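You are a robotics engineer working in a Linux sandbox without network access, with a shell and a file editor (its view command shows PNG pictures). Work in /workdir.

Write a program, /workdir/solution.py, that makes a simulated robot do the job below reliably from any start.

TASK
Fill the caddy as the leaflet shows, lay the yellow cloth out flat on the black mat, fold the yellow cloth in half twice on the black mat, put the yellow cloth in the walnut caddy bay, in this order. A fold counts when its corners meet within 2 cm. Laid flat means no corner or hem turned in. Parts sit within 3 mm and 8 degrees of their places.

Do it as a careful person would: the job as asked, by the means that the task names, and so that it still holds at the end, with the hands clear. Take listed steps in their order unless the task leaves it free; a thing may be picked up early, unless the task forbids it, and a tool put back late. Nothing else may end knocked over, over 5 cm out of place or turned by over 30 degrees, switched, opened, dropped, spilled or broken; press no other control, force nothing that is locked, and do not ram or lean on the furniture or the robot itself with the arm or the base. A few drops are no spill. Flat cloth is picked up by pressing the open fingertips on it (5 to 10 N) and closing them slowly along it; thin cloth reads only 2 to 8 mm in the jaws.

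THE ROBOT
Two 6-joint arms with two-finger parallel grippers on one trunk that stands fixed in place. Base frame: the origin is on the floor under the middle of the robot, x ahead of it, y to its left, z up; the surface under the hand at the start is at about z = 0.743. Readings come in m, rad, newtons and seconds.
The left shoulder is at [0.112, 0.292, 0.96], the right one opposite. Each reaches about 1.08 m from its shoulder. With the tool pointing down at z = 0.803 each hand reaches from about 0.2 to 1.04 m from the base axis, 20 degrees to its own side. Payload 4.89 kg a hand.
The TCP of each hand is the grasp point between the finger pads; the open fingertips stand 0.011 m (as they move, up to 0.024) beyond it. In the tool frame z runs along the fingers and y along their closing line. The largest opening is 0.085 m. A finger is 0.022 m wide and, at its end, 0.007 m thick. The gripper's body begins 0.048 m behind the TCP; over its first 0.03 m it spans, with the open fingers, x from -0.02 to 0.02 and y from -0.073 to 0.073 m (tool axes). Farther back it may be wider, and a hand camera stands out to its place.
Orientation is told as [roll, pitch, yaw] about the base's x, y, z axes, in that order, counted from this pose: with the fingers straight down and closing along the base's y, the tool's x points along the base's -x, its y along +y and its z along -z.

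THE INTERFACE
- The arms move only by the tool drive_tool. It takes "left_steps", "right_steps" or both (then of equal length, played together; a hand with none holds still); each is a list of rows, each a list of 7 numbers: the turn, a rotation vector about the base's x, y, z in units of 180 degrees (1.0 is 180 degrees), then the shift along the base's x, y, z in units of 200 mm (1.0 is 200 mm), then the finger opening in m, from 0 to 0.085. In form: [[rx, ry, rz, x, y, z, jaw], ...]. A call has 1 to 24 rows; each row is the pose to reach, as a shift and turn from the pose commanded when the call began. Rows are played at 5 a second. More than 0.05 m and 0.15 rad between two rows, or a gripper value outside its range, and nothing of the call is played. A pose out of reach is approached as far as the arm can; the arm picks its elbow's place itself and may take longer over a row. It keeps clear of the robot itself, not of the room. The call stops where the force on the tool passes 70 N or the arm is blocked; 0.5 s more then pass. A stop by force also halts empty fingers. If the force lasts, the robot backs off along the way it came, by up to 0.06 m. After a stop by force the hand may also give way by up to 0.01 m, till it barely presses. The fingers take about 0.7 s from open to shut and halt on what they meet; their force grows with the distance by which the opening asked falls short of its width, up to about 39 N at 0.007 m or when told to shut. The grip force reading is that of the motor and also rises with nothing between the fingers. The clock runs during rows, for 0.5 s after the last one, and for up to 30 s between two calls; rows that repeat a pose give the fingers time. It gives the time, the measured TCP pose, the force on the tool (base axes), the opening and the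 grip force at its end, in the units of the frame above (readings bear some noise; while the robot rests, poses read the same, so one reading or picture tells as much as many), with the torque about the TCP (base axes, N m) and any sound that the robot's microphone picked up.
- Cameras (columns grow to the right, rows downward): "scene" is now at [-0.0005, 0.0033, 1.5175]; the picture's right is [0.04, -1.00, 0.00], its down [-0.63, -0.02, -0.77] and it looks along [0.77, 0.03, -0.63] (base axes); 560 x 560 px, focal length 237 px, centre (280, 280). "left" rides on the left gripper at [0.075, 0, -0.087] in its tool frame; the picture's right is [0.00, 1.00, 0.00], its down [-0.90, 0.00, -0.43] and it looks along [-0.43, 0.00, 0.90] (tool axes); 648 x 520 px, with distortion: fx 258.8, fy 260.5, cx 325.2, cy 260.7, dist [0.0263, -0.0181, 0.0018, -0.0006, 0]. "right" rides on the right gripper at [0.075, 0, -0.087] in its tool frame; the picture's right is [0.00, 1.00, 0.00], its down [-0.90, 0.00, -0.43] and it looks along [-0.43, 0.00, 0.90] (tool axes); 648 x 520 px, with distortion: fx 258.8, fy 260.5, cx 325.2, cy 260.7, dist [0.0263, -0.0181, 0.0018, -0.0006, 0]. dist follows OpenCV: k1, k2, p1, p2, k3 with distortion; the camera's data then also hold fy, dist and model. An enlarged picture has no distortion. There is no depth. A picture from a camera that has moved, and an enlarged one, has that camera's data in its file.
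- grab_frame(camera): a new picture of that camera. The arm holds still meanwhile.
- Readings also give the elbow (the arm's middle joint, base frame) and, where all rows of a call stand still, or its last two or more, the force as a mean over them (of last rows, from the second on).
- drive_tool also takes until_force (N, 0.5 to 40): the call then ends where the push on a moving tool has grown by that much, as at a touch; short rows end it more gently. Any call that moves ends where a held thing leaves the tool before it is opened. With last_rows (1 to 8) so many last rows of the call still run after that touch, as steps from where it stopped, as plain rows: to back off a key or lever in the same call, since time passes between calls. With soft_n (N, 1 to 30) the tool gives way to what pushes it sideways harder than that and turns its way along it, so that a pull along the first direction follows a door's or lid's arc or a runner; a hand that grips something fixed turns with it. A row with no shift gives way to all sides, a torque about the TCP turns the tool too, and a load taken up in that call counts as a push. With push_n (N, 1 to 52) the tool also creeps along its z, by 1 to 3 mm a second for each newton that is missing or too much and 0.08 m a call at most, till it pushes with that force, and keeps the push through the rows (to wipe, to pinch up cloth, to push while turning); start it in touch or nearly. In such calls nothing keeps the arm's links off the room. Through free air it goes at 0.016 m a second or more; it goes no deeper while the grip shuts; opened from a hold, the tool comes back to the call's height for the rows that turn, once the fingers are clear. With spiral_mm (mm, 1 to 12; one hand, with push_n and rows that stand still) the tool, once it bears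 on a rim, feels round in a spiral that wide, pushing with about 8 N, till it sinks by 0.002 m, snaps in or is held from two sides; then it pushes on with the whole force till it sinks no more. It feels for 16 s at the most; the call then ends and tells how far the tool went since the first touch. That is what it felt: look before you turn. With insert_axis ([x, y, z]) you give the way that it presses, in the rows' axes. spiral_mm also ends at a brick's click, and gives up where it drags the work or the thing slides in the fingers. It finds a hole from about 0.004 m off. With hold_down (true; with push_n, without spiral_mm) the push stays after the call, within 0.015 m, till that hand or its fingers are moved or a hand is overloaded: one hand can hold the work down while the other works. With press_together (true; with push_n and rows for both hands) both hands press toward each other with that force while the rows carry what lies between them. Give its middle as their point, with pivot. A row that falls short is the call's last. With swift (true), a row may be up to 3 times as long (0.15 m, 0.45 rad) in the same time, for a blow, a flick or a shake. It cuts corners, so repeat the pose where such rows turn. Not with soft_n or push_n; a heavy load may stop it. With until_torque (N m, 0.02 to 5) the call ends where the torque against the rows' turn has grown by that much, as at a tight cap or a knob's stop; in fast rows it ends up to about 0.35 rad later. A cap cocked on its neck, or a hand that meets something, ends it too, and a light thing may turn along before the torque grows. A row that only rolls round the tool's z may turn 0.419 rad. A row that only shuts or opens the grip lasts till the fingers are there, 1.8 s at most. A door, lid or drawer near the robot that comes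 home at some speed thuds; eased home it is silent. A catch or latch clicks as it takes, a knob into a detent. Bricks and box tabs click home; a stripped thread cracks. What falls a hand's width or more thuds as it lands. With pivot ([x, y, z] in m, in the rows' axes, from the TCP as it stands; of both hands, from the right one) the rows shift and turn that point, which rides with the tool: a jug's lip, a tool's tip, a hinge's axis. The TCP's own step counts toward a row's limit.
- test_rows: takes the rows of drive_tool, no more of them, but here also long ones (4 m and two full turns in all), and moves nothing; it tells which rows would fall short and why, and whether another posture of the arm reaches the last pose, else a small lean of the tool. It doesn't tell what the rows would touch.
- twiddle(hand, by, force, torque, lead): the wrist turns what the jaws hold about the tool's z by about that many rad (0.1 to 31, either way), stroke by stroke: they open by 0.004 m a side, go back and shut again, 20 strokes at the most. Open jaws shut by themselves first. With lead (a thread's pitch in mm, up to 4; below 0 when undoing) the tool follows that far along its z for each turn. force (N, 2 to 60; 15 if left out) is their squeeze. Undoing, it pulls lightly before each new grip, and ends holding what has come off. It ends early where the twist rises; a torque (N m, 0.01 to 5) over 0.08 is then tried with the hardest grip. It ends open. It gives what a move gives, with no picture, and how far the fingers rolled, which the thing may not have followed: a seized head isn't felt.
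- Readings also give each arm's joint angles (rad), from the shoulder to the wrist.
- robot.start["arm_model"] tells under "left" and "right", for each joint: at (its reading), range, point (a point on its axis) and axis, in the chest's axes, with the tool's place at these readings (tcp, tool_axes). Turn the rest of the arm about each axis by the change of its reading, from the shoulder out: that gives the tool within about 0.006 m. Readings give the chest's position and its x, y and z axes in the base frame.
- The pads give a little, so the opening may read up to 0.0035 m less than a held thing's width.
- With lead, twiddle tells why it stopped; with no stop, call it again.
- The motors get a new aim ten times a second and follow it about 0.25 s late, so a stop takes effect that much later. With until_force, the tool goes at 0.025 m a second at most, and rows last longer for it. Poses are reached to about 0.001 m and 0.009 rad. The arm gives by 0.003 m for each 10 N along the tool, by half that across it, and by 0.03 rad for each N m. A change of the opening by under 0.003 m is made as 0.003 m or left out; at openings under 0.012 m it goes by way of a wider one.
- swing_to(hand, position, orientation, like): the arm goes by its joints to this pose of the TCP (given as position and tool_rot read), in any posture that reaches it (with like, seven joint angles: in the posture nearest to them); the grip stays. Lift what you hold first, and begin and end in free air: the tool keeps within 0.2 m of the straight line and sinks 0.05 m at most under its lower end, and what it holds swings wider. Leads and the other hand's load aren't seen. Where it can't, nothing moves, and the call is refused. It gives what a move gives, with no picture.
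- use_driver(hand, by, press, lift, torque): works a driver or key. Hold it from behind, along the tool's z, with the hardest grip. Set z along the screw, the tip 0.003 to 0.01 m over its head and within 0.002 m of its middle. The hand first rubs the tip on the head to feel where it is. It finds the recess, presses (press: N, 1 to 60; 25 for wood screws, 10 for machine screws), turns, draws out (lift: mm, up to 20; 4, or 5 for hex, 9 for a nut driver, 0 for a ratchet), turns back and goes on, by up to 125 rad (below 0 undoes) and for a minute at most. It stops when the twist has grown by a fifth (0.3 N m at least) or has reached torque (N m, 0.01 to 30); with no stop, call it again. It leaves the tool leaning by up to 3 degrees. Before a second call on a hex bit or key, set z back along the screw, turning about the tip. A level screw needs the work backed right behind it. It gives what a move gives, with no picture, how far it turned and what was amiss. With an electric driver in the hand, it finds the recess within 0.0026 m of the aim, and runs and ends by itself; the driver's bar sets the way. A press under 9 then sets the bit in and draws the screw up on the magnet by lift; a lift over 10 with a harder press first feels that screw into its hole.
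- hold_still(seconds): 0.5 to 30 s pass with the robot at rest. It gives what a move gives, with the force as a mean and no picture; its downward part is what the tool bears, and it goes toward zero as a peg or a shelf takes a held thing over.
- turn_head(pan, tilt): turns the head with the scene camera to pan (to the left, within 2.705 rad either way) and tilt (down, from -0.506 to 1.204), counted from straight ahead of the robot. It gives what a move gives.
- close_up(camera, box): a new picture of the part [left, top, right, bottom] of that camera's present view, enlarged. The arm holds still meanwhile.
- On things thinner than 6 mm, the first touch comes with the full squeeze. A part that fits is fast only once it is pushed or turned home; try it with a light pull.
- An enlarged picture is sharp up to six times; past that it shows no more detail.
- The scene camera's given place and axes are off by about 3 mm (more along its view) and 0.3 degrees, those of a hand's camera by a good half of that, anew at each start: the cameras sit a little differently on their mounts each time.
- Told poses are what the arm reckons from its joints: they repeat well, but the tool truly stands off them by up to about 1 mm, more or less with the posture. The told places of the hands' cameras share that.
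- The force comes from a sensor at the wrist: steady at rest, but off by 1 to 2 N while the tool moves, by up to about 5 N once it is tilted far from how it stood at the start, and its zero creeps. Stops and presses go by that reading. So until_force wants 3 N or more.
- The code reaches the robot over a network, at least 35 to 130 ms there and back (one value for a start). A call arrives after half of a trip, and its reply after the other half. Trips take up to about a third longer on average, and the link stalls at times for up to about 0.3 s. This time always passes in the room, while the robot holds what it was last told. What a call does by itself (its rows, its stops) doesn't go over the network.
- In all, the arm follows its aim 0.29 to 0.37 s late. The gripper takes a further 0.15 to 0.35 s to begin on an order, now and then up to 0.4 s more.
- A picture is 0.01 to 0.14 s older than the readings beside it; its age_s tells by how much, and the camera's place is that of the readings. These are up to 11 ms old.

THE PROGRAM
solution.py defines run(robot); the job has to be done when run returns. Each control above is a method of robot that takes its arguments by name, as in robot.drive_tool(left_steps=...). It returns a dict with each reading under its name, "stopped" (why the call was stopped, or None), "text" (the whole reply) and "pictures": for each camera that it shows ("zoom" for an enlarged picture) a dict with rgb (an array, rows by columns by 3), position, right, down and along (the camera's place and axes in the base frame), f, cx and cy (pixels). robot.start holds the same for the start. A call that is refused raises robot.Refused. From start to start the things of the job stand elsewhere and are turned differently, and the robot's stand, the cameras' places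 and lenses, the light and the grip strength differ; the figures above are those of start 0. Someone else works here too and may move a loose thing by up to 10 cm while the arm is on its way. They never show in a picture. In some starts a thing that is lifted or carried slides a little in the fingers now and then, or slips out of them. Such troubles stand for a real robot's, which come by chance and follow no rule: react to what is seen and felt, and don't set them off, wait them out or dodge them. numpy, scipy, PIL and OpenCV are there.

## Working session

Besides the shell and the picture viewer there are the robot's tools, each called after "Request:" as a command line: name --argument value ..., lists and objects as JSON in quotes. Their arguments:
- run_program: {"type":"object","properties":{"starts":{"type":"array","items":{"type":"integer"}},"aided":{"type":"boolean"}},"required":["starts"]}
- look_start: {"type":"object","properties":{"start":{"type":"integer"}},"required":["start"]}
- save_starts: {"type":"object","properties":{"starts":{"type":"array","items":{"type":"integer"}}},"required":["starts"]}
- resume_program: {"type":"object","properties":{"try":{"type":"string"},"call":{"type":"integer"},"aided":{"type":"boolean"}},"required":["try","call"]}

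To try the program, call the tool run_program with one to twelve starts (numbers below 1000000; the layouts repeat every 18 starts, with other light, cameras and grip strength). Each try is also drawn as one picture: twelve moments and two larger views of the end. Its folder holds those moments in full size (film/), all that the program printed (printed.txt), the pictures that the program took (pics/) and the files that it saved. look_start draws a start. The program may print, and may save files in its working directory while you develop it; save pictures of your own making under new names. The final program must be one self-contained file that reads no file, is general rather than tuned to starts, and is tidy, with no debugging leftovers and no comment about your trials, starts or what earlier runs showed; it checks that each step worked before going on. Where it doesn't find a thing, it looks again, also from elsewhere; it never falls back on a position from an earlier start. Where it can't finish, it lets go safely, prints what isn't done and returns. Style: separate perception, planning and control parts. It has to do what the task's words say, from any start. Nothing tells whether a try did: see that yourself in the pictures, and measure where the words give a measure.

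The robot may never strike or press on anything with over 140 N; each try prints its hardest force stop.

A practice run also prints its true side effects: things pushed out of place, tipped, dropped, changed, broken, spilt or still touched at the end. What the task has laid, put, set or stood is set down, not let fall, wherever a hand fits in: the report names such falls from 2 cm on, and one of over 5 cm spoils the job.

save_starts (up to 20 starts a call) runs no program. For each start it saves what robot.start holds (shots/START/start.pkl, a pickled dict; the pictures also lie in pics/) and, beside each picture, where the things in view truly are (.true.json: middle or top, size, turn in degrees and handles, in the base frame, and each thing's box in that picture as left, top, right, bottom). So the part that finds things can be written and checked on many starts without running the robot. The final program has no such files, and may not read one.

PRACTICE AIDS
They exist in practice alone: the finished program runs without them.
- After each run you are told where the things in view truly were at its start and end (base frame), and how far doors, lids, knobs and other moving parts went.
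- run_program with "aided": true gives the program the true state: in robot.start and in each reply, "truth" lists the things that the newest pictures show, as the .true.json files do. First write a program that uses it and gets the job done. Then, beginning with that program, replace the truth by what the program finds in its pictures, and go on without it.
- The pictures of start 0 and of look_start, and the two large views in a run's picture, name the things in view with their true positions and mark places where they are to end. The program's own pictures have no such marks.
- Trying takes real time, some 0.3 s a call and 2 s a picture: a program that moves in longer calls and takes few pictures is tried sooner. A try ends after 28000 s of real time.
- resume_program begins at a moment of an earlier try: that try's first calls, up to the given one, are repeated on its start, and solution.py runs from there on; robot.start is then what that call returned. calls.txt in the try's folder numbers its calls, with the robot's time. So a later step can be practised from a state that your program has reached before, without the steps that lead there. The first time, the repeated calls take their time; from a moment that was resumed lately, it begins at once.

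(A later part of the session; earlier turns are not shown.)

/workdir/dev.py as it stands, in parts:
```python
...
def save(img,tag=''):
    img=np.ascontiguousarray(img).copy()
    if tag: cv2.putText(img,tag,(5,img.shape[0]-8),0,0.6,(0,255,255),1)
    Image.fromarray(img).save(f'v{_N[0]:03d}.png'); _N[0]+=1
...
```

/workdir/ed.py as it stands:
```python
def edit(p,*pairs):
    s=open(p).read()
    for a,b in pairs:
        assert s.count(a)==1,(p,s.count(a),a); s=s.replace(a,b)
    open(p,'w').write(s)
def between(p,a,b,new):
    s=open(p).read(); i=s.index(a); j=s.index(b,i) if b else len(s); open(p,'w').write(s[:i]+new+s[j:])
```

Request:
run_program --starts '[400,401,402,403,404,405,406,407,408,409,410,411]' --aided false

```text
start 400: the program ran to its end; ended at 2888 s after 1495 calls; force stops 0; side effects: none; picture: runs/098_start400/film.png
truly, at the start (base frame, m): table oil bottle middle [0.905, 0.586, 0.784], turned 81.0 degrees; wood soap bottle middle [0.968, 0.547, 0.78], turned -161.0 degrees; touch up pen middle [0.9, 0.453, 0.792], turned -95.0 degrees; cork block middle [0.781, 0.546, 0.763], turned -55.0 degrees; wax tin middle [0.874, 0.313, 0.758], turned -114.0 degrees; wax applicator middle [1.094, 0.405, 0.765], turned 1.0 degrees; filler stick middle [0.773, 0.304, 0.766], turned 63.0 degrees; filler stick middle [0.783, 0.27, 0.766], turned 39.0 degrees; filler stick middle [0.959, 0.347, 0.766], turned 80.0 degrees; yellow cloth middle [0.699, 0.384, 0.762], its own corners [[0.639, 0.388, 0.741], [0.692, 0.307, 0.74], [0.654, 0.358, 0.781], [0.712, 0.508, 0.741]], 22% lying open; black mat top [0.762, 0.065, 0.743], turned -90.0 degrees; walnut caddy bay top [0.701, -0.255, 0.746], turned -90.0 degrees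; pen holder middle [0.834, 0.458, 0.752], turned -95.0 degrees
truly, at the end (base frame, m): table oil bottle middle [0.885, -0.179, 0.802], turned 81.0 degrees; wood soap bottle middle [0.886, -0.235, 0.798], turned -131.0 degrees; touch up pen middle [0.891, -0.283, 0.802], turned -88.0 degrees; cork block middle [0.89, -0.331, 0.781], turned -90.0 degrees; wax tin middle [0.835, -0.178, 0.776], turned -115.0 degrees; wax applicator middle [0.835, -0.235, 0.783], turned 1.0 degrees; filler stick middle [0.831, -0.312, 0.784], turned 90.0 degrees; filler stick middle [0.83, -0.279, 0.784], turned 0.0 degrees; filler stick middle [0.831, -0.346, 0.784], turned -180.0 degrees; yellow cloth middle [0.749, 0.008, 0.754], its own corners [[0.727, 0.026, 0.744], [0.654, -0.127, 0.741], [0.733, 0.06, 0.745], [0.853, 0.157, 0.754]], 54% lying open; black mat top [0.762, 0.065, 0.743], turned -90.0 degrees; walnut caddy bay top [0.701, -0.255, 0.746], turned -90.0 degrees
Stopped, because the time ran out. Not done: laying the cloth flat, folding it twice and putting it in the bay.

start 401: the program ran to its end; ended at 1237 s after 594 calls; force stops 0; side effects: none; picture: runs/098_start401/film.png
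truly, at the start (base frame, m): table oil bottle middle [0.877, 0.402, 0.784], turned 103.0 degrees; wood soap bottle middle [0.802, 0.225, 0.78], turned 101.0 degrees; touch up pen middle [0.813, 0.385, 0.792], turned -90.0 degrees; cork block middle [0.773, 0.515, 0.763], turned -38.0 degrees; wax tin middle [0.672, 0.198, 0.758], turned 164.0 degrees; wax applicator middle [0.784, 0.453, 0.765], turned 18.0 degrees; filler stick middle [0.97, 0.258, 0.766], turned -90.0 degrees; filler stick middle [0.614, 0.299, 0.766], turned -9.0 degrees; filler stick middle [0.726, 0.291, 0.766], turned 147.0 degrees; yellow cloth middle [0.53, 0.382, 0.759], its own corners [[0.479, 0.387, 0.741], [0.525, 0.284, 0.741], [0.463, 0.333, 0.741], [0.551, 0.496, 0.741]], 24% lying open; black mat top [0.662, -0.035, 0.743], turned -90.0 degrees; walnut caddy bay top [0.601, -0.355, 0.746], turned -90.0 degrees; pen holder middle [0.747, 0.385, 0.752], turned -90.0 degrees; walnut caddy middle [0.657, -0.355, 0.757], turned -90.0 degrees
truly, at the end (base frame, m): table oil bottle middle [0.786, -0.279, 0.802], turned 104.0 degrees; wood soap bottle middle [0.787, -0.335, 0.798], turned 146.0 degrees; touch up pen middle [0.791, -0.384, 0.802], turned -89.0 degrees; cork block middle [0.791, -0.432, 0.781], turned -90.0 degrees; wax tin middle [0.735, -0.278, 0.776], turned 164.0 degrees; wax applicator middle [0.734, -0.335, 0.783], turned 19.0 degrees; filler stick middle [0.731, -0.412, 0.784], turned -90.0 degrees; filler stick middle [0.731, -0.379, 0.784], turned 0.0 degrees; filler stick middle [0.731, -0.445, 0.784], turned 180.0 degrees; yellow cloth middle [0.608, -0.36, 0.749], its own corners [[0.675, -0.293, 0.748], [0.676, -0.288, 0.75], [0.68, -0.297, 0.755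], [0.677, -0.286, 0.747]], 26% lying open; black mat top [0.662, -0.035, 0.743], turned -90.0 degrees; walnut caddy bay top [0.601, -0.355, 0.746], turned -90.0 degrees; walnut caddy middle [0.657, -0.355, 0.757], turned -90.0 degrees; pen holder middle [0.747, 0.385, 0.752], turned -90.0 degrees

start 402: the program ran to its end; ended at 2206 s after 1031 calls; force stops 0; side effects: none; picture: runs/098_start402/film.png
truly, at the start (base frame, m): table oil bottle middle [0.791, 0.485, 0.784], turned 80.0 degrees; wood soap bottle middle [0.807, 0.309, 0.78], turned -165.0 degrees; touch up pen middle [0.956, 0.398, 0.792], turned -90.0 degrees; cork block middle [1.002, 0.328, 0.763], turned 175.0 degrees; wax tin middle [0.697, 0.238, 0.758], turned -19.0 degrees; wax applicator middle [0.649, 0.487, 0.765], turned -101.0 degrees; filler stick middle [0.844, 0.464, 0.746], turned 6.0 degrees; filler stick middle [0.814, 0.255, 0.766], turned 158.0 degrees; filler stick middle [0.957, 0.209, 0.766], turned -39.0 degrees; yellow cloth middle [0.591, 0.372, 0.76], its own corners [[0.557, 0.365, 0.741], [0.623, 0.286, 0.741], [0.545, 0.329, 0.758], [0.639, 0.479, 0.766]], 20% lying open; black mat top [0.712, -0.035, 0.743], turned -90.0 degrees; walnut caddy bay top [0.651, -0.355, 0.746], turned -90.0 degrees; walnut caddy middle [0.707, -0.355, 0.757], turned -90.0 degrees
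truly, at the end (base frame, m): table oil bottle middle [0.836, -0.279, 0.802], turned 80.0 degrees; wood soap bottle middle [0.837, -0.335, 0.798], turned -120.0 degrees; touch up pen middle [0.842, -0.384, 0.802], turned -90.0 degrees; cork block middle [0.842, -0.431, 0.781], turned 90.0 degrees; wax tin middle [0.785, -0.278, 0.776], turned -19.0 degrees; wax applicator middle [0.785, -0.336, 0.783], turned -100.0 degrees; filler stick middle [0.78, -0.445, 0.784], turned 0.0 degrees; filler stick middle [0.782, -0.379, 0.784], turned 90.0 degrees; filler stick middle [0.782, -0.412, 0.784], turned 0.0 degrees; yellow cloth middle [0.652, -0.358, 0.75], its own corners [[0.723, -0.286, 0.748], [0.721, -0.29, 0.749], [0.719, -0.289, 0.749], [0.722, -0.298, 0.76]], 26% lying open; black mat top [0.712, -0.035, 0.743], turned -90.0 degrees; walnut caddy bay top [0.651, -0.355, 0.746], turned -90.0 degrees; walnut caddy middle [0.707, -0.355, 0.757], turned -90.0 degrees

start 403: the program ran to its end; ended at 1269 s after 626 calls; force stops 0; side effects: none; picture: runs/098_start403/film.png
truly, at the start (base frame, m): table oil bottle middle [0.924, 0.218, 0.784], turned -105.0 degrees; wood soap bottle middle [0.758, 0.45, 0.78], turned 32.0 degrees; touch up pen middle [0.879, 0.368, 0.792], turned -95.0 degrees; cork block middle [0.705, 0.207, 0.763], turned 9.0 degrees; wax tin middle [0.801, 0.515, 0.758], turned -91.0 degrees; wax applicator middle [0.59, 0.474, 0.765], turned 46.0 degrees; filler stick middle [0.678, 0.368, 0.766], turned 109.0 degrees; filler stick middle [1.014, 0.241, 0.766], turned 129.0 degrees; filler stick middle [0.888, 0.278, 0.766], turned -31.0 degrees; yellow cloth middle [0.573, 0.309, 0.76], its own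 corners [[0.529, 0.317, 0.741], [0.561, 0.203, 0.741], [0.513, 0.275, 0.741], [0.644, 0.393, 0.742]], 19% lying open; black mat top [0.712, -0.035, 0.743], turned -90.0 degrees; walnut caddy bay top [0.651, -0.355, 0.746], turned -90.0 degrees; pen holder middle [0.813, 0.374, 0.752], turned -95.0 degrees; walnut caddy middle [0.707, -0.355, 0.757], turned -90.0 degrees
truly, at the end (base frame, m): table oil bottle middle [0.836, -0.279, 0.802], turned -105.0 degrees; wood soap bottle middle [0.837, -0.335, 0.798], turned 77.0 degrees; touch up pen middle [0.841, -0.383, 0.802], turned -90.0 degrees; cork block middle [0.842, -0.432, 0.781], turned 90.0 degrees; wax tin middle [0.786, -0.278, 0.776], turned -118.0 degrees; wax applicator middle [0.786, -0.336, 0.783], turned 46.0 degrees; filler stick middle [0.782, -0.412, 0.784], turned 90.0 degrees; filler stick middle [0.781, -0.446, 0.784], turned 90.0 degrees; filler stick middle [0.782, -0.379, 0.784], turned -90.0 degrees; yellow cloth middle [0.657, -0.364, 0.749], its own corners [[0.734, -0.294, 0.747], [0.729, -0.304, 0.753], [0.727, -0.303, 0.749], [0.734, -0.295, 0.748]], 26% lying open; black mat top [0.712, -0.035, 0.743], turned -90.0 degrees; walnut caddy bay top [0.651, -0.355, 0.746], turned -90.0 degrees; walnut caddy middle [0.707, -0.355, 0.757], turned -90.0 degrees

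start 404: the program ran to its end; ended at 2366 s after 1128 calls; force stops 0; side effects: none; picture: runs/098_start404/film.png
truly, at the start (base frame, m): table oil bottle middle [0.582, 0.193, 0.784], turned -130.0 degrees; wood soap bottle middle [0.822, 0.211, 0.78], turned -160.0 degrees; touch up pen middle [0.672, 0.354, 0.792], turned -78.0 degrees; cork block middle [0.798, 0.331, 0.763], turned -123.0 degrees; wax tin middle [0.746, 0.197, 0.758], turned -132.0 degrees; wax applicator middle [0.789, 0.426, 0.765], turned -138.0 degrees; filler stick middle [0.712, 0.256, 0.766], turned -99.0 degrees; filler stick middle [0.671, 0.19, 0.766], turned 4.0 degrees; filler stick middle [0.579, 0.269, 0.766], turned 42.0 degrees; yellow cloth middle [0.397, 0.36, 0.76], its own corners [[0.347, 0.349, 0.741], [0.418, 0.287, 0.741], [0.34, 0.303, 0.752], [0.419, 0.488, 0.741]], 24% lying open; black mat top [0.512, -0.035, 0.743], turned -90.0 degrees; walnut caddy bay top [0.451, -0.355, 0.746], turned -90.0 degrees; pen holder middle [0.607, 0.341, 0.752], turned -78.0 degrees; leaflet middle [0.828, -0.119, 0.873], turned -97.0 degrees; walnut caddy middle [0.507, -0.355, 0.757], turned -90.0 degrees
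truly, at the end (base frame, m): table oil bottle middle [0.634, -0.279, 0.802], turned -130.0 degrees; wood soap bottle middle [0.636, -0.335, 0.798], turned -125.0 degrees; touch up pen middle [0.641, -0.384, 0.802], turned -90.0 degrees; cork block middle [0.641, -0.431, 0.781], turned -90.0 degrees; wax tin middle [0.585, -0.278, 0.776], turned -134.0 degrees; wax applicator middle [0.585, -0.335, 0.783], turned -138.0 degrees; filler stick middle [0.581, -0.445, 0.784], turned -91.0 degrees; filler stick middle [0.58, -0.379, 0.784], turned 0.0 degrees; filler stick middle [0.581, -0.412, 0.784], turned 0.0 degrees; yellow cloth middle [0.454, -0.365, 0.75], its own corners [[0.523, -0.298, 0.751], [0.523, -0.299, 0.757], [0.529, -0.306, 0.753], [0.525, -0.296, 0.751]], 25% lying open; black mat top [0.512, -0.035, 0.743], turned -90.0 degrees; walnut caddy bay top [0.451, -0.355, 0.746], turned -90.0 degrees; walnut caddy middle [0.507, -0.355, 0.757], turned -90.0 degrees; pen holder middle [0.607, 0.341, 0.752], turned -78.0 degrees

start 405: the program ran to its end; ended at 2353 s after 1291 calls; force stops 0; side effects: none; picture: runs/098_start405/film.png
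truly, at the start (base frame, m): table oil bottle middle [0.969, 0.293, 0.784], turned 84.0 degrees; wood soap bottle middle [0.787, 0.509, 0.78], turned 154.0 degrees; touch up pen middle [1.017, 0.445, 0.792], turned -85.0 degrees; cork block middle [1.065, 0.285, 0.763], turned 70.0 degrees; wax tin middle [0.834, 0.245, 0.758], turned -10.0 degrees; wax applicator middle [0.86, 0.351, 0.765], turned 169.0 degrees; filler stick middle [0.916, 0.251, 0.766], turned -59.0 degrees; filler stick middle [0.902, 0.287, 0.766], turned -119.0 degrees; filler stick middle [0.772, 0.278, 0.766], turned -164.0 degrees; yellow cloth middle [0.683, 0.343, 0.76], its own corners [[0.629, 0.346, 0.741], [0.673, 0.242, 0.741], [0.626, 0.295, 0.759], [0.711, 0.46, 0.741]], 22% lying open; black mat top [0.812, 0.015, 0.743], turned -90.0 degrees; walnut caddy bay top [0.751, -0.305, 0.746], turned -90.0 degrees; pen holder middle [0.951, 0.439, 0.752], turned -85.0 degrees; walnut caddy middle [0.807, -0.305, 0.757], turned -90.0 degrees
truly, at the end (base frame, m): table oil bottle middle [0.935, -0.229, 0.802], turned 84.0 degrees; wood soap bottle middle [0.937, -0.286, 0.798], turned -160.0 degrees; touch up pen middle [0.94, -0.334, 0.802], turned -89.0 degrees; cork block middle [0.941, -0.382, 0.781], turned 90.0 degrees; wax tin middle [0.885, -0.228, 0.776], turned -10.0 degrees; wax applicator middle [0.885, -0.286, 0.783], turned 169.0 degrees; filler stick middle [0.881, -0.362, 0.784], turned -90.0 degrees; filler stick middle [0.881, -0.395, 0.784], turned -90.0 degrees; filler stick middle [0.881, -0.33, 0.784], turned -180.0 degrees; yellow cloth middle [0.753, -0.314, 0.75], its own corners [[0.825, -0.248, 0.748], [0.827, -0.252, 0.747], [0.83, -0.255, 0.747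], [0.825, -0.248, 0.747]], 25% lying open; black mat top [0.812, 0.015, 0.743], turned -90.0 degrees; walnut caddy bay top [0.751, -0.305, 0.746], turned -90.0 degrees

start 406: the program ran to its end; ended at 2582 s after 1137 calls; force stops 0; side effects: none; picture: runs/098_start406/film.png
truly, at the start (base frame, m): table oil bottle middle [0.912, 0.28, 0.784], turned 135.0 degrees; wood soap bottle middle [0.763, 0.271, 0.78], turned 10.0 degrees; touch up pen middle [0.955, 0.461, 0.792], turned -86.0 degrees; cork block middle [1.027, 0.347, 0.763], turned -23.0 degrees; wax tin middle [0.856, 0.537, 0.758], turned -50.0 degrees; wax applicator middle [0.977, 0.277, 0.765], turned 71.0 degrees; filler stick middle [0.917, 0.395, 0.766], turned 99.0 degrees; filler stick middle [0.835, 0.266, 0.766], turned -53.0 degrees; filler stick middle [0.974, 0.343, 0.766], turned -14.0 degrees; yellow cloth middle [0.684, 0.351, 0.761], its own corners [[0.639, 0.356, 0.741], [0.679, 0.261, 0.741], [0.624, 0.318, 0.77], [0.728, 0.459, 0.741]], 22% lying open; black mat top [0.812, 0.015, 0.743], turned -90.0 degrees; walnut caddy bay top [0.751, -0.305, 0.746], turned -90.0 degrees; pen holder middle [0.889, 0.457, 0.752], turned -86.0 degrees
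truly, at the end (base frame, m): table oil bottle middle [0.949, -0.281, 0.802], turned 143.0 degrees; wood soap bottle middle [0.944, -0.337, 0.798], turned 48.0 degrees; touch up pen middle [0.942, -0.386, 0.802], turned -97.0 degrees; cork block middle [0.937, -0.434, 0.781], turned -97.0 degrees; wax tin middle [0.899, -0.275, 0.776], turned -57.0 degrees; wax applicator middle [0.892, -0.332, 0.783], turned 64.0 degrees; filler stick middle [0.883, -0.374, 0.784], turned 84.0 degrees; filler stick middle [0.879, -0.407, 0.784], turned -97.0 degrees; filler stick middle [0.876, -0.439, 0.784], turned -7.0 degrees; yellow cloth middle [0.756, -0.339, 0.749], its own corners [[0.83, -0.279, 0.752], [0.828, -0.276, 0.751], [0.834, -0.284, 0.752], [0.836, -0.278, 0.747]], 26% lying open; black mat top [0.812, 0.015, 0.743], turned -90.0 degrees; walnut caddy bay top [0.757, -0.335, 0.746], turned -97.0 degrees

start 407: the program ran to its end; ended at 1715 s after 807 calls; force stops 0; side effects: none; picture: runs/098_start407/film.png
truly, at the start (base frame, m): table oil bottle middle [0.968, 0.359, 0.784], turned 107.0 degrees; wood soap bottle middle [0.774, 0.301, 0.78], turned 166.0 degrees; touch up pen middle [0.931, 0.43, 0.792], turned -90.0 degrees; cork block middle [0.749, 0.518, 0.763], turned -155.0 degrees; wax tin middle [0.929, 0.265, 0.758], turned -65.0 degrees; wax applicator middle [0.838, 0.349, 0.765], turned 83.0 degrees; filler stick middle [0.826, 0.492, 0.766], turned -18.0 degrees; filler stick middle [0.933, 0.554, 0.766], turned 116.0 degrees; filler stick middle [0.683, 0.216, 0.766], turned 21.0 degrees; yellow cloth middle [0.642, 0.387, 0.76], its own corners [[0.598, 0.384, 0.741], [0.66, 0.296, 0.741], [0.58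, 0.387, 0.741], [0.663, 0.489, 0.741]], 21% lying open; black mat top [0.762, 0.015, 0.743], turned -90.0 degrees; walnut caddy bay top [0.701, -0.305, 0.746], turned -90.0 degrees; walnut caddy middle [0.757, -0.305, 0.757], turned -90.0 degrees
truly, at the end (base frame, m): table oil bottle middle [0.886, -0.229, 0.802], turned 108.0 degrees; wood soap bottle middle [0.886, -0.285, 0.798], turned -149.0 degrees; touch up pen middle [0.891, -0.333, 0.802], turned -90.0 degrees; cork block middle [0.891, -0.381, 0.781], turned -90.0 degrees; wax tin middle [0.835, -0.229, 0.776], turned -66.0 degrees; wax applicator middle [0.835, -0.285, 0.783], turned 82.0 degrees; filler stick middle [0.832, -0.363, 0.784], turned 0.0 degrees; filler stick middle [0.831, -0.395, 0.784], turned 90.0 degrees; filler stick middle [0.831, -0.329, 0.784], turned 1.0 degrees; yellow cloth middle [0.704, -0.31, 0.751], its own corners [[0.771, -0.24, 0.761], [0.771, -0.232, 0.747], [0.775, -0.251, 0.753], [0.77, -0.241, 0.754]], 25% lying open; black mat top [0.762, 0.015, 0.743], turned -90.0 degrees; walnut caddy bay top [0.701, -0.305, 0.746], turned -90.0 degrees

start 408: the program ran to its end; ended at 1703 s after 817 calls; force stops 0; side effects: none; picture: runs/098_start408/film.png
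truly, at the start (base frame, m): table oil bottle middle [0.805, 0.197, 0.784], turned -91.0 degrees; wood soap bottle middle [0.905, 0.195, 0.78], turned -155.0 degrees; touch up pen middle [0.852, 0.377, 0.792], turned -91.0 degrees; cork block middle [0.924, 0.332, 0.763], turned -157.0 degrees; wax tin middle [0.781, 0.27, 0.758], turned 74.0 degrees; wax applicator middle [0.671, 0.489, 0.765], turned -142.0 degrees; filler stick middle [0.835, 0.448, 0.766], turned 106.0 degrees; filler stick middle [0.709, 0.232, 0.766], turned -29.0 degrees; filler stick middle [0.917, 0.45, 0.766], turned -126.0 degrees; yellow cloth middle [0.592, 0.326, 0.764], its own corners [[0.543, 0.312, 0.741], [0.604, 0.239, 0.741], [0.543, 0.299, 0.781], [0.61, 0.454, 0.741]], 20% lying open; black mat top [0.712, -0.035, 0.743], turned -90.0 degrees; walnut caddy bay top [0.651, -0.355, 0.746], turned -90.0 degrees; pen holder middle [0.786, 0.379, 0.752], turned -91.0 degrees; walnut caddy middle [0.707, -0.355, 0.757], turned -90.0 degrees
truly, at the end (base frame, m): table oil bottle middle [0.835, -0.279, 0.802], turned -91.0 degrees; wood soap bottle middle [0.837, -0.336, 0.798], turned -113.0 degrees; touch up pen middle [0.84, -0.384, 0.802], turned -89.0 degrees; cork block middle [0.841, -0.431, 0.781], turned -91.0 degrees; wax tin middle [0.784, -0.278, 0.776], turned 74.0 degrees; wax applicator middle [0.785, -0.335, 0.783], turned -142.0 degrees; filler stick middle [0.781, -0.445, 0.784], turned 90.0 degrees; filler stick middle [0.781, -0.379, 0.784], turned -90.0 degrees; filler stick middle [0.781, -0.412, 0.784], turned -90.0 degrees; yellow cloth middle [0.65, -0.361, 0.749], its own corners [[0.715, -0.292, 0.752], [0.72, -0.288, 0.753], [0.719, -0.289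, 0.75], [0.713, -0.292, 0.753]], 26% lying open; black mat top [0.712, -0.035, 0.743], turned -90.0 degrees; walnut caddy bay top [0.651, -0.355, 0.746], turned -90.0 degrees; walnut caddy middle [0.707, -0.355, 0.757], turned -90.0 degrees

start 409: the program ran to its end; ended at 3230 s after 1552 calls; force stops 0; side effects: none; picture: runs/098_start409/film.png
truly, at the start (base frame, m): table oil bottle middle [0.806, 0.398, 0.784], turned 175.0 degrees; wood soap bottle middle [0.734, 0.57, 0.78], turned -69.0 degrees; touch up pen middle [0.813, 0.485, 0.792], turned -90.0 degrees; cork block middle [0.884, 0.395, 0.763], turned 134.0 degrees; wax tin middle [0.637, 0.567, 0.758], turned 62.0 degrees; wax applicator middle [0.817, 0.3, 0.765], turned -113.0 degrees; filler stick middle [0.646, 0.339, 0.766], turned -9.0 degrees; filler stick middle [0.616, 0.393, 0.766], turned 82.0 degrees; filler stick middle [0.859, 0.456, 0.766], turned -36.0 degrees; yellow cloth middle [0.529, 0.392, 0.763], its own corners [[0.49, 0.405, 0.742], [0.516, 0.273, 0.741], [0.462, 0.384, 0.749], [0.61, 0.49, 0.741]], 21% lying open; black mat top [0.662, 0.065, 0.743], turned -90.0 degrees; walnut caddy bay top [0.601, -0.255, 0.746], turned -90.0 degrees; walnut caddy middle [0.657, -0.255, 0.757], turned -90.0 degrees; pen holder middle [0.747, 0.485, 0.752], turned -90.0 degrees; leaflet middle [0.985, -0.02, 0.873], turned -102.0 degrees
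truly, at the end (base frame, m): table oil bottle middle [0.785, -0.18, 0.802], turned 175.0 degrees; wood soap bottle middle [0.788, -0.235, 0.798], turned 30.0 degrees; touch up pen middle [0.791, -0.284, 0.802], turned -90.0 degrees; cork block middle [0.791, -0.332, 0.781], turned 89.0 degrees; wax tin middle [0.735, -0.178, 0.776], turned 59.0 degrees; wax applicator middle [0.735, -0.236, 0.783], turned -113.0 degrees; filler stick middle [0.732, -0.28, 0.784], turned 0.0 degrees; filler stick middle [0.731, -0.345, 0.784], turned 90.0 degrees; filler stick middle [0.731, -0.312, 0.784], turned 0.0 degrees; yellow cloth middle [0.667, 0.071, 0.745], its own corners [[0.524, 0.212, 0.744], [0.524, -0.07, 0.754], [0.8, -0.07, 0.744], [0.807, 0.214, 0.753]], 94% lying open; black mat top [0.662, 0.065, 0.743], turned -90.0 degrees; walnut caddy bay top [0.601, -0.255, 0.746], turned -90.0 degrees; pen holder middle [0.747, 0.485, 0.752], turned -90.0 degrees; walnut caddy middle [0.657, -0.255, 0.757], turned -90.0 degrees
Stopped, because the time ran out. Not done: laying the cloth flat, folding it twice and putting it in the bay.

start 410: the program ran to its end; ended at 3129 s after 1408 calls; force stops 0; side effects: none; picture: runs/098_start410/film.png
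truly, at the start (base frame, m): table oil bottle middle [0.891, 0.199, 0.784], turned 9.0 degrees; wood soap bottle middle [1.064, 0.201, 0.78], turned 180.0 degrees; touch up pen middle [0.829, 0.463, 0.792], turned -60.0 degrees; cork block middle [0.953, 0.202, 0.763], turned -77.0 degrees; wax tin middle [0.703, 0.201, 0.758], turned -42.0 degrees; wax applicator middle [0.817, 0.32, 0.765], turned -54.0 degrees; filler stick middle [1.047, 0.364, 0.766], turned -29.0 degrees; filler stick middle [0.914, 0.264, 0.766], turned 122.0 degrees; filler stick middle [0.698, 0.264, 0.766], turned -142.0 degrees; yellow cloth middle [0.608, 0.343, 0.761], its own corners [[0.549, 0.345, 0.741], [0.585, 0.244, 0.741], [0.55, 0.315, 0.77], [0.645, 0.446, 0.741]], 22% lying open; black mat top [0.712, -0.035, 0.743], turned -90.0 degrees; walnut caddy bay top [0.651, -0.355, 0.746], turned -90.0 degrees; walnut caddy middle [0.707, -0.355, 0.757], turned -90.0 degrees; pen holder middle [0.772, 0.43, 0.752], turned -60.0 degrees
truly, at the end (base frame, m): table oil bottle middle [0.835, -0.279, 0.802], turned 9.0 degrees; wood soap bottle middle [0.837, -0.336, 0.798], turned -136.0 degrees; touch up pen middle [0.841, -0.383, 0.802], turned -62.0 degrees; cork block middle [0.841, -0.432, 0.781], turned -90.0 degrees; wax tin middle [0.785, -0.278, 0.776], turned -42.0 degrees; wax applicator middle [0.784, -0.336, 0.783], turned -54.0 degrees; filler stick middle [0.781, -0.445, 0.784], turned 0.0 degrees; filler stick middle [0.78, -0.412, 0.784], turned 90.0 degrees; filler stick middle [0.781, -0.38, 0.784], turned 179.0 degrees; yellow cloth middle [0.689, -0.053, 0.748], its own corners [[0.55, -0.18, 0.744], [0.568, 0.058, 0.756], [0.803, 0.09, 0.744], [0.783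, -0.161, 0.744]], 78% lying open; black mat top [0.712, -0.035, 0.743], turned -90.0 degrees; walnut caddy bay top [0.651, -0.355, 0.746], turned -90.0 degrees; pen holder middle [0.772, 0.43, 0.752], turned -60.0 degrees; walnut caddy middle [0.707, -0.355, 0.757], turned -90.0 degrees
Stopped, because the time ran out. Not done: laying the cloth flat, folding it twice and putting it in the bay.

start 411: the program ran to its end; ended at 3257 s after 1510 calls; force stops 0; side effects: none; picture: runs/098_start411/film.png
truly, at the start (base frame, m): table oil bottle middle [0.912, 0.194, 0.784], turned 174.0 degrees; wood soap bottle middle [0.779, 0.294, 0.78], turned -155.0 degrees; touch up pen middle [0.849, 0.43, 0.792], turned -84.0 degrees; cork block middle [0.908, 0.359, 0.763], turned -109.0 degrees; wax tin middle [0.689, 0.214, 0.758], turned 8.0 degrees; wax applicator middle [0.856, 0.242, 0.765], turned -103.0 degrees; filler stick middle [0.766, 0.232, 0.766], turned -109.0 degrees; filler stick middle [0.579, 0.45, 0.766], turned 76.0 degrees; filler stick middle [0.794, 0.199, 0.766], turned 162.0 degrees; yellow cloth middle [0.6, 0.311, 0.76], its own corners [[0.548, 0.314, 0.741], [0.565, 0.214, 0.742], [0.535, 0.302, 0.769], [0.684, 0.386, 0.741]], 21% lying open; black mat top [0.712, -0.035, 0.743], turned -90.0 degrees; walnut caddy bay top [0.651, -0.355, 0.746], turned -90.0 degrees; pen holder middle [0.784, 0.423, 0.752], turned -84.0 degrees; walnut caddy middle [0.707, -0.355, 0.757], turned -90.0 degrees
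truly, at the end (base frame, m): table oil bottle middle [0.835, -0.279, 0.802], turned 171.0 degrees; wood soap bottle middle [0.837, -0.336, 0.798], turned -111.0 degrees; touch up pen middle [0.841, -0.383, 0.802], turned -90.0 degrees; cork block middle [0.841, -0.432, 0.781], turned -90.0 degrees; wax tin middle [0.785, -0.278, 0.776], turned 7.0 degrees; wax applicator middle [0.785, -0.336, 0.783], turned -102.0 degrees; filler stick middle [0.781, -0.412, 0.784], turned -90.0 degrees; filler stick middle [0.781, -0.446, 0.784], turned 90.0 degrees; filler stick middle [0.781, -0.379, 0.784], turned 90.0 degrees; yellow cloth middle [0.711, -0.037, 0.745], its own corners [[0.86, -0.187, 0.745], [0.855, 0.109, 0.744], [0.566, 0.112, 0.746], [0.583, -0.164, 0.754]], 98% lying open; black mat top [0.712, -0.035, 0.743], turned -90.0 degrees; walnut caddy bay top [0.651, -0.355, 0.746], turned -90.0 degrees; walnut caddy middle [0.707, -0.355, 0.757], turned -90.0 degrees; pen holder middle [0.784, 0.423, 0.752], turned -84.0 degrees
Stopped, because the time ran out. Not done: laying the cloth flat, folding it twice and putting it in the bay.
```

```bash
cd /workdir; for d in runs/098_*; do echo "$d $(cat $d/printed.txt | tail -3 | cut -c1-200)"; done
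```

```text
runs/098_start400 Stopped, because the time ran out. Not done: laying the cloth flat, folding it twice and putting it in the bay.
runs/098_start401 
runs/098_start402 
runs/098_start403 
runs/098_start404 
runs/098_start405 
runs/098_start406 
runs/098_start407 
runs/098_start408 
runs/098_start409 Stopped, because the time ran out. Not done: laying the cloth flat, folding it twice and putting it in the bay.
runs/098_start410 Stopped, because the time ran out. Not done: laying the cloth flat, folding it twice and putting it in the bay.
runs/098_start411 Stopped, because the time ran out. Not done: laying the cloth flat, folding it twice and putting it in the bay.
```

```bash
cd /workdir; python3 - <<'E'
from ed import *
edit('src/d_survey.py',('6900.0','25000.0'))
E
python3 build.py; diff solution.py solution_round098.py.txt; python3 -c "import solution; print(solution.run)"; grep -n "#" solution.py | grep -v "# ====" | cut -c1-150 | head -40
ls runs/098_start400 runs/098_start400/film | head -30; head -c 500 runs/098_start400/calls.txt; echo; for d in runs/098_*; do echo "$d leant:$(grep -ci 'leant' $d/calls.txt) left:$(grep -ci 'left the tool' $d/calls.txt) thud:$(grep -ci 'thud' $d/calls.txt) blocked:$(grep -ci 'blocked' $d/calls.txt)"; done
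python3 - <<'E'
from PIL import Image, ImageDraw
import glob
m=Image.new('RGB',(1600,960))
for i,d in enumerate(sorted(glob.glob('runs/098_*'))):
    a=Image.open(sorted(glob.glob(d+'/pics/*zoom*.png'),key=lambda f:int(f.split('/')[-1].split('_')[0]))[-1]).convert('RGB').resize((400,320)); ImageDraw.Draw(a).text((5,5),d[-3:],fill='cyan'); m.paste(a,(400*(i%4),320*(i//4)))
m.save('/tmp/m.png')
E
```

```text
unused in explain image
unused import numpy
dups [] lines 3223 longest 142 over 130: 23
2485c2485
< TIME_LIMIT = 25000.0  # real seconds after which nothing new is begun
---
> TIME_LIMIT = 6900.0  # real seconds after which nothing new is begun
<function run at 0x7ff79e73ede0>
18:# Geometry: frames, cameras and the arms' reach
346:# What the things of the job look like, and where the leaflet puts the parts
362:# Colours are mixtures of (share, mean, spread) in redness, blueness and log brightness against the table nearby.
443:HOLES = (  # in the order of the leaflet's steps
457:# Perception: colours, edges and the fixed things on the table
723:# Perception: the parts
1161:# Perception: the cloth
1165:CORNER_DROOP = 0.003  # how far a loose corner lies within the place that its flat pattern gives
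1514:# Planning: clearances, routes and grasps
1781:# Planning: pinching and carrying the cloth
1785:CREASE_JAW = 0.039  # leaves the cloth room for one buckle only, midway between the fingers
2140:# Planning: folding the cloth and laying it into the bay
2142:# The folds are planned in a level frame whose origin lies between the fingertips as the first fold ends. Its x runs
2143:# from the crease to the open edge and its y to the left.
2327:# Control: moves, grips and pictures
2333:GIVE = 0.0003  # how far the arm gives along the tool, in m for each N
2481:# The job, first stage: finding the fixed things and calibrating the cameras
2485:TIME_LIMIT = 25000.0  # real seconds after which nothing new is begun
2589:# The job, second stage: filling the caddy
2831:# The job, third stage: laying the cloth out flat
3053:# The job, last stage: folding the cloth twice and putting it in the bay
3200:# The whole job
runs/098_start400:
calls.txt
film
film.png
pics
printed.txt
solution.py

runs/098_start400/film:
00_0s.png
01_48s.png
02_144s.png
03_230s.png
04_461s.png
05_715s.png
06_980s.png
07_1212s.png
08_1657s.png
09_2040s.png
10_2640s.png
11_2888s.png
1 3.3 s drive_tool
2 3.4 s close_up
3 6.5 s close_up
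4 11.7 s drive_tool
5 11.7 s close_up
6 11.8 s close_up
7 15.0 s drive_tool
8 15.1 s close_up
9 15.1 s close_up
10 17.7 s drive_tool
11 17.8 s close_up
12 17.9 s close_up
13 20.4 s drive_tool
14 20.5 s close_up
15 20.6 s close_up
16 23.8 s drive_tool
17 23.9 s close_up
18 23.9 s close_up
19 28.8 s drive_tool
20 28.9 s close_up
21 35.7 s drive_tool
22 35.8 s close_up
23 36.2 s close_up
24 39.8 s drive_tool
25 39.8 s close_up
26 42.4 s drive_too
runs/098_start400 leant:0 left:0 thud:0 blocked:0
runs/098_start401 leant:0 left:0 thud:0 blocked:0
runs/098_start402 leant:0 left:0 thud:0 blocked:0
runs/098_start403 leant:0 left:0 thud:0 blocked:0
runs/098_start404 leant:0 left:0 thud:0 blocked:0
runs/098_start405 leant:0 left:0 thud:0 blocked:0
runs/098_start406 leant:0 left:0 thud:0 blocked:0
runs/098_start407 leant:0 left:0 thud:0 blocked:0
runs/098_start408 leant:0 left:0 thud:0 blocked:0
runs/098_start409 leant:0 left:0 thud:0 blocked:0
runs/098_start410 leant:0 left:0 thud:0 blocked:0
runs/098_start411 leant:0 left:0 thud:0 blocked:0
```

View /tmp/m.png

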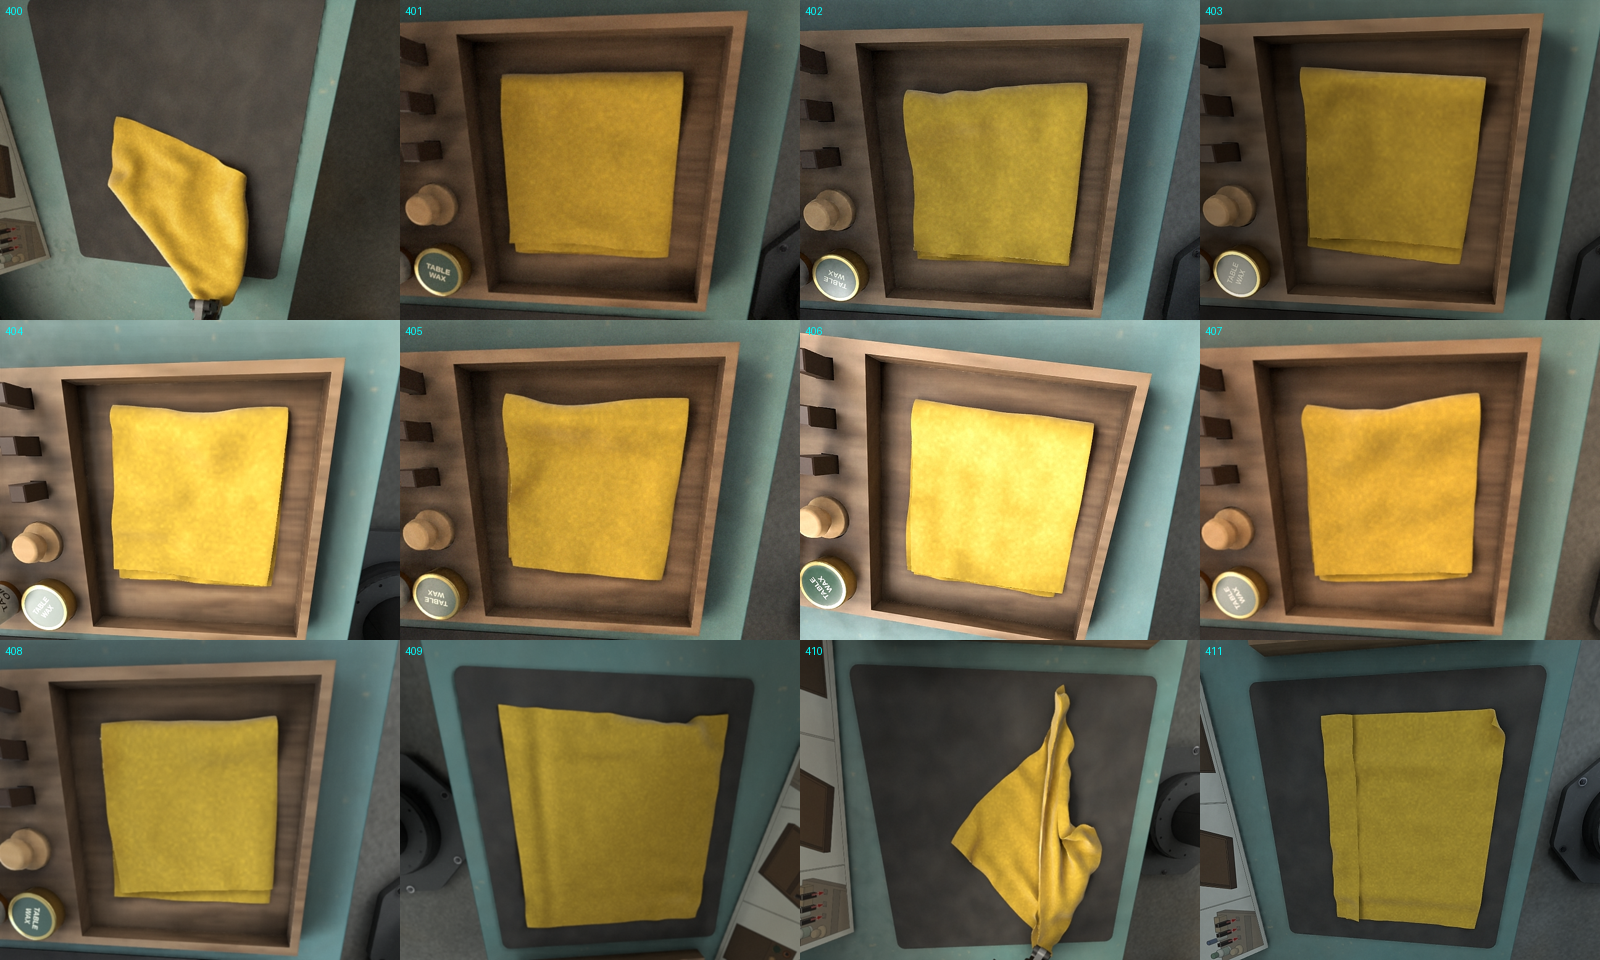

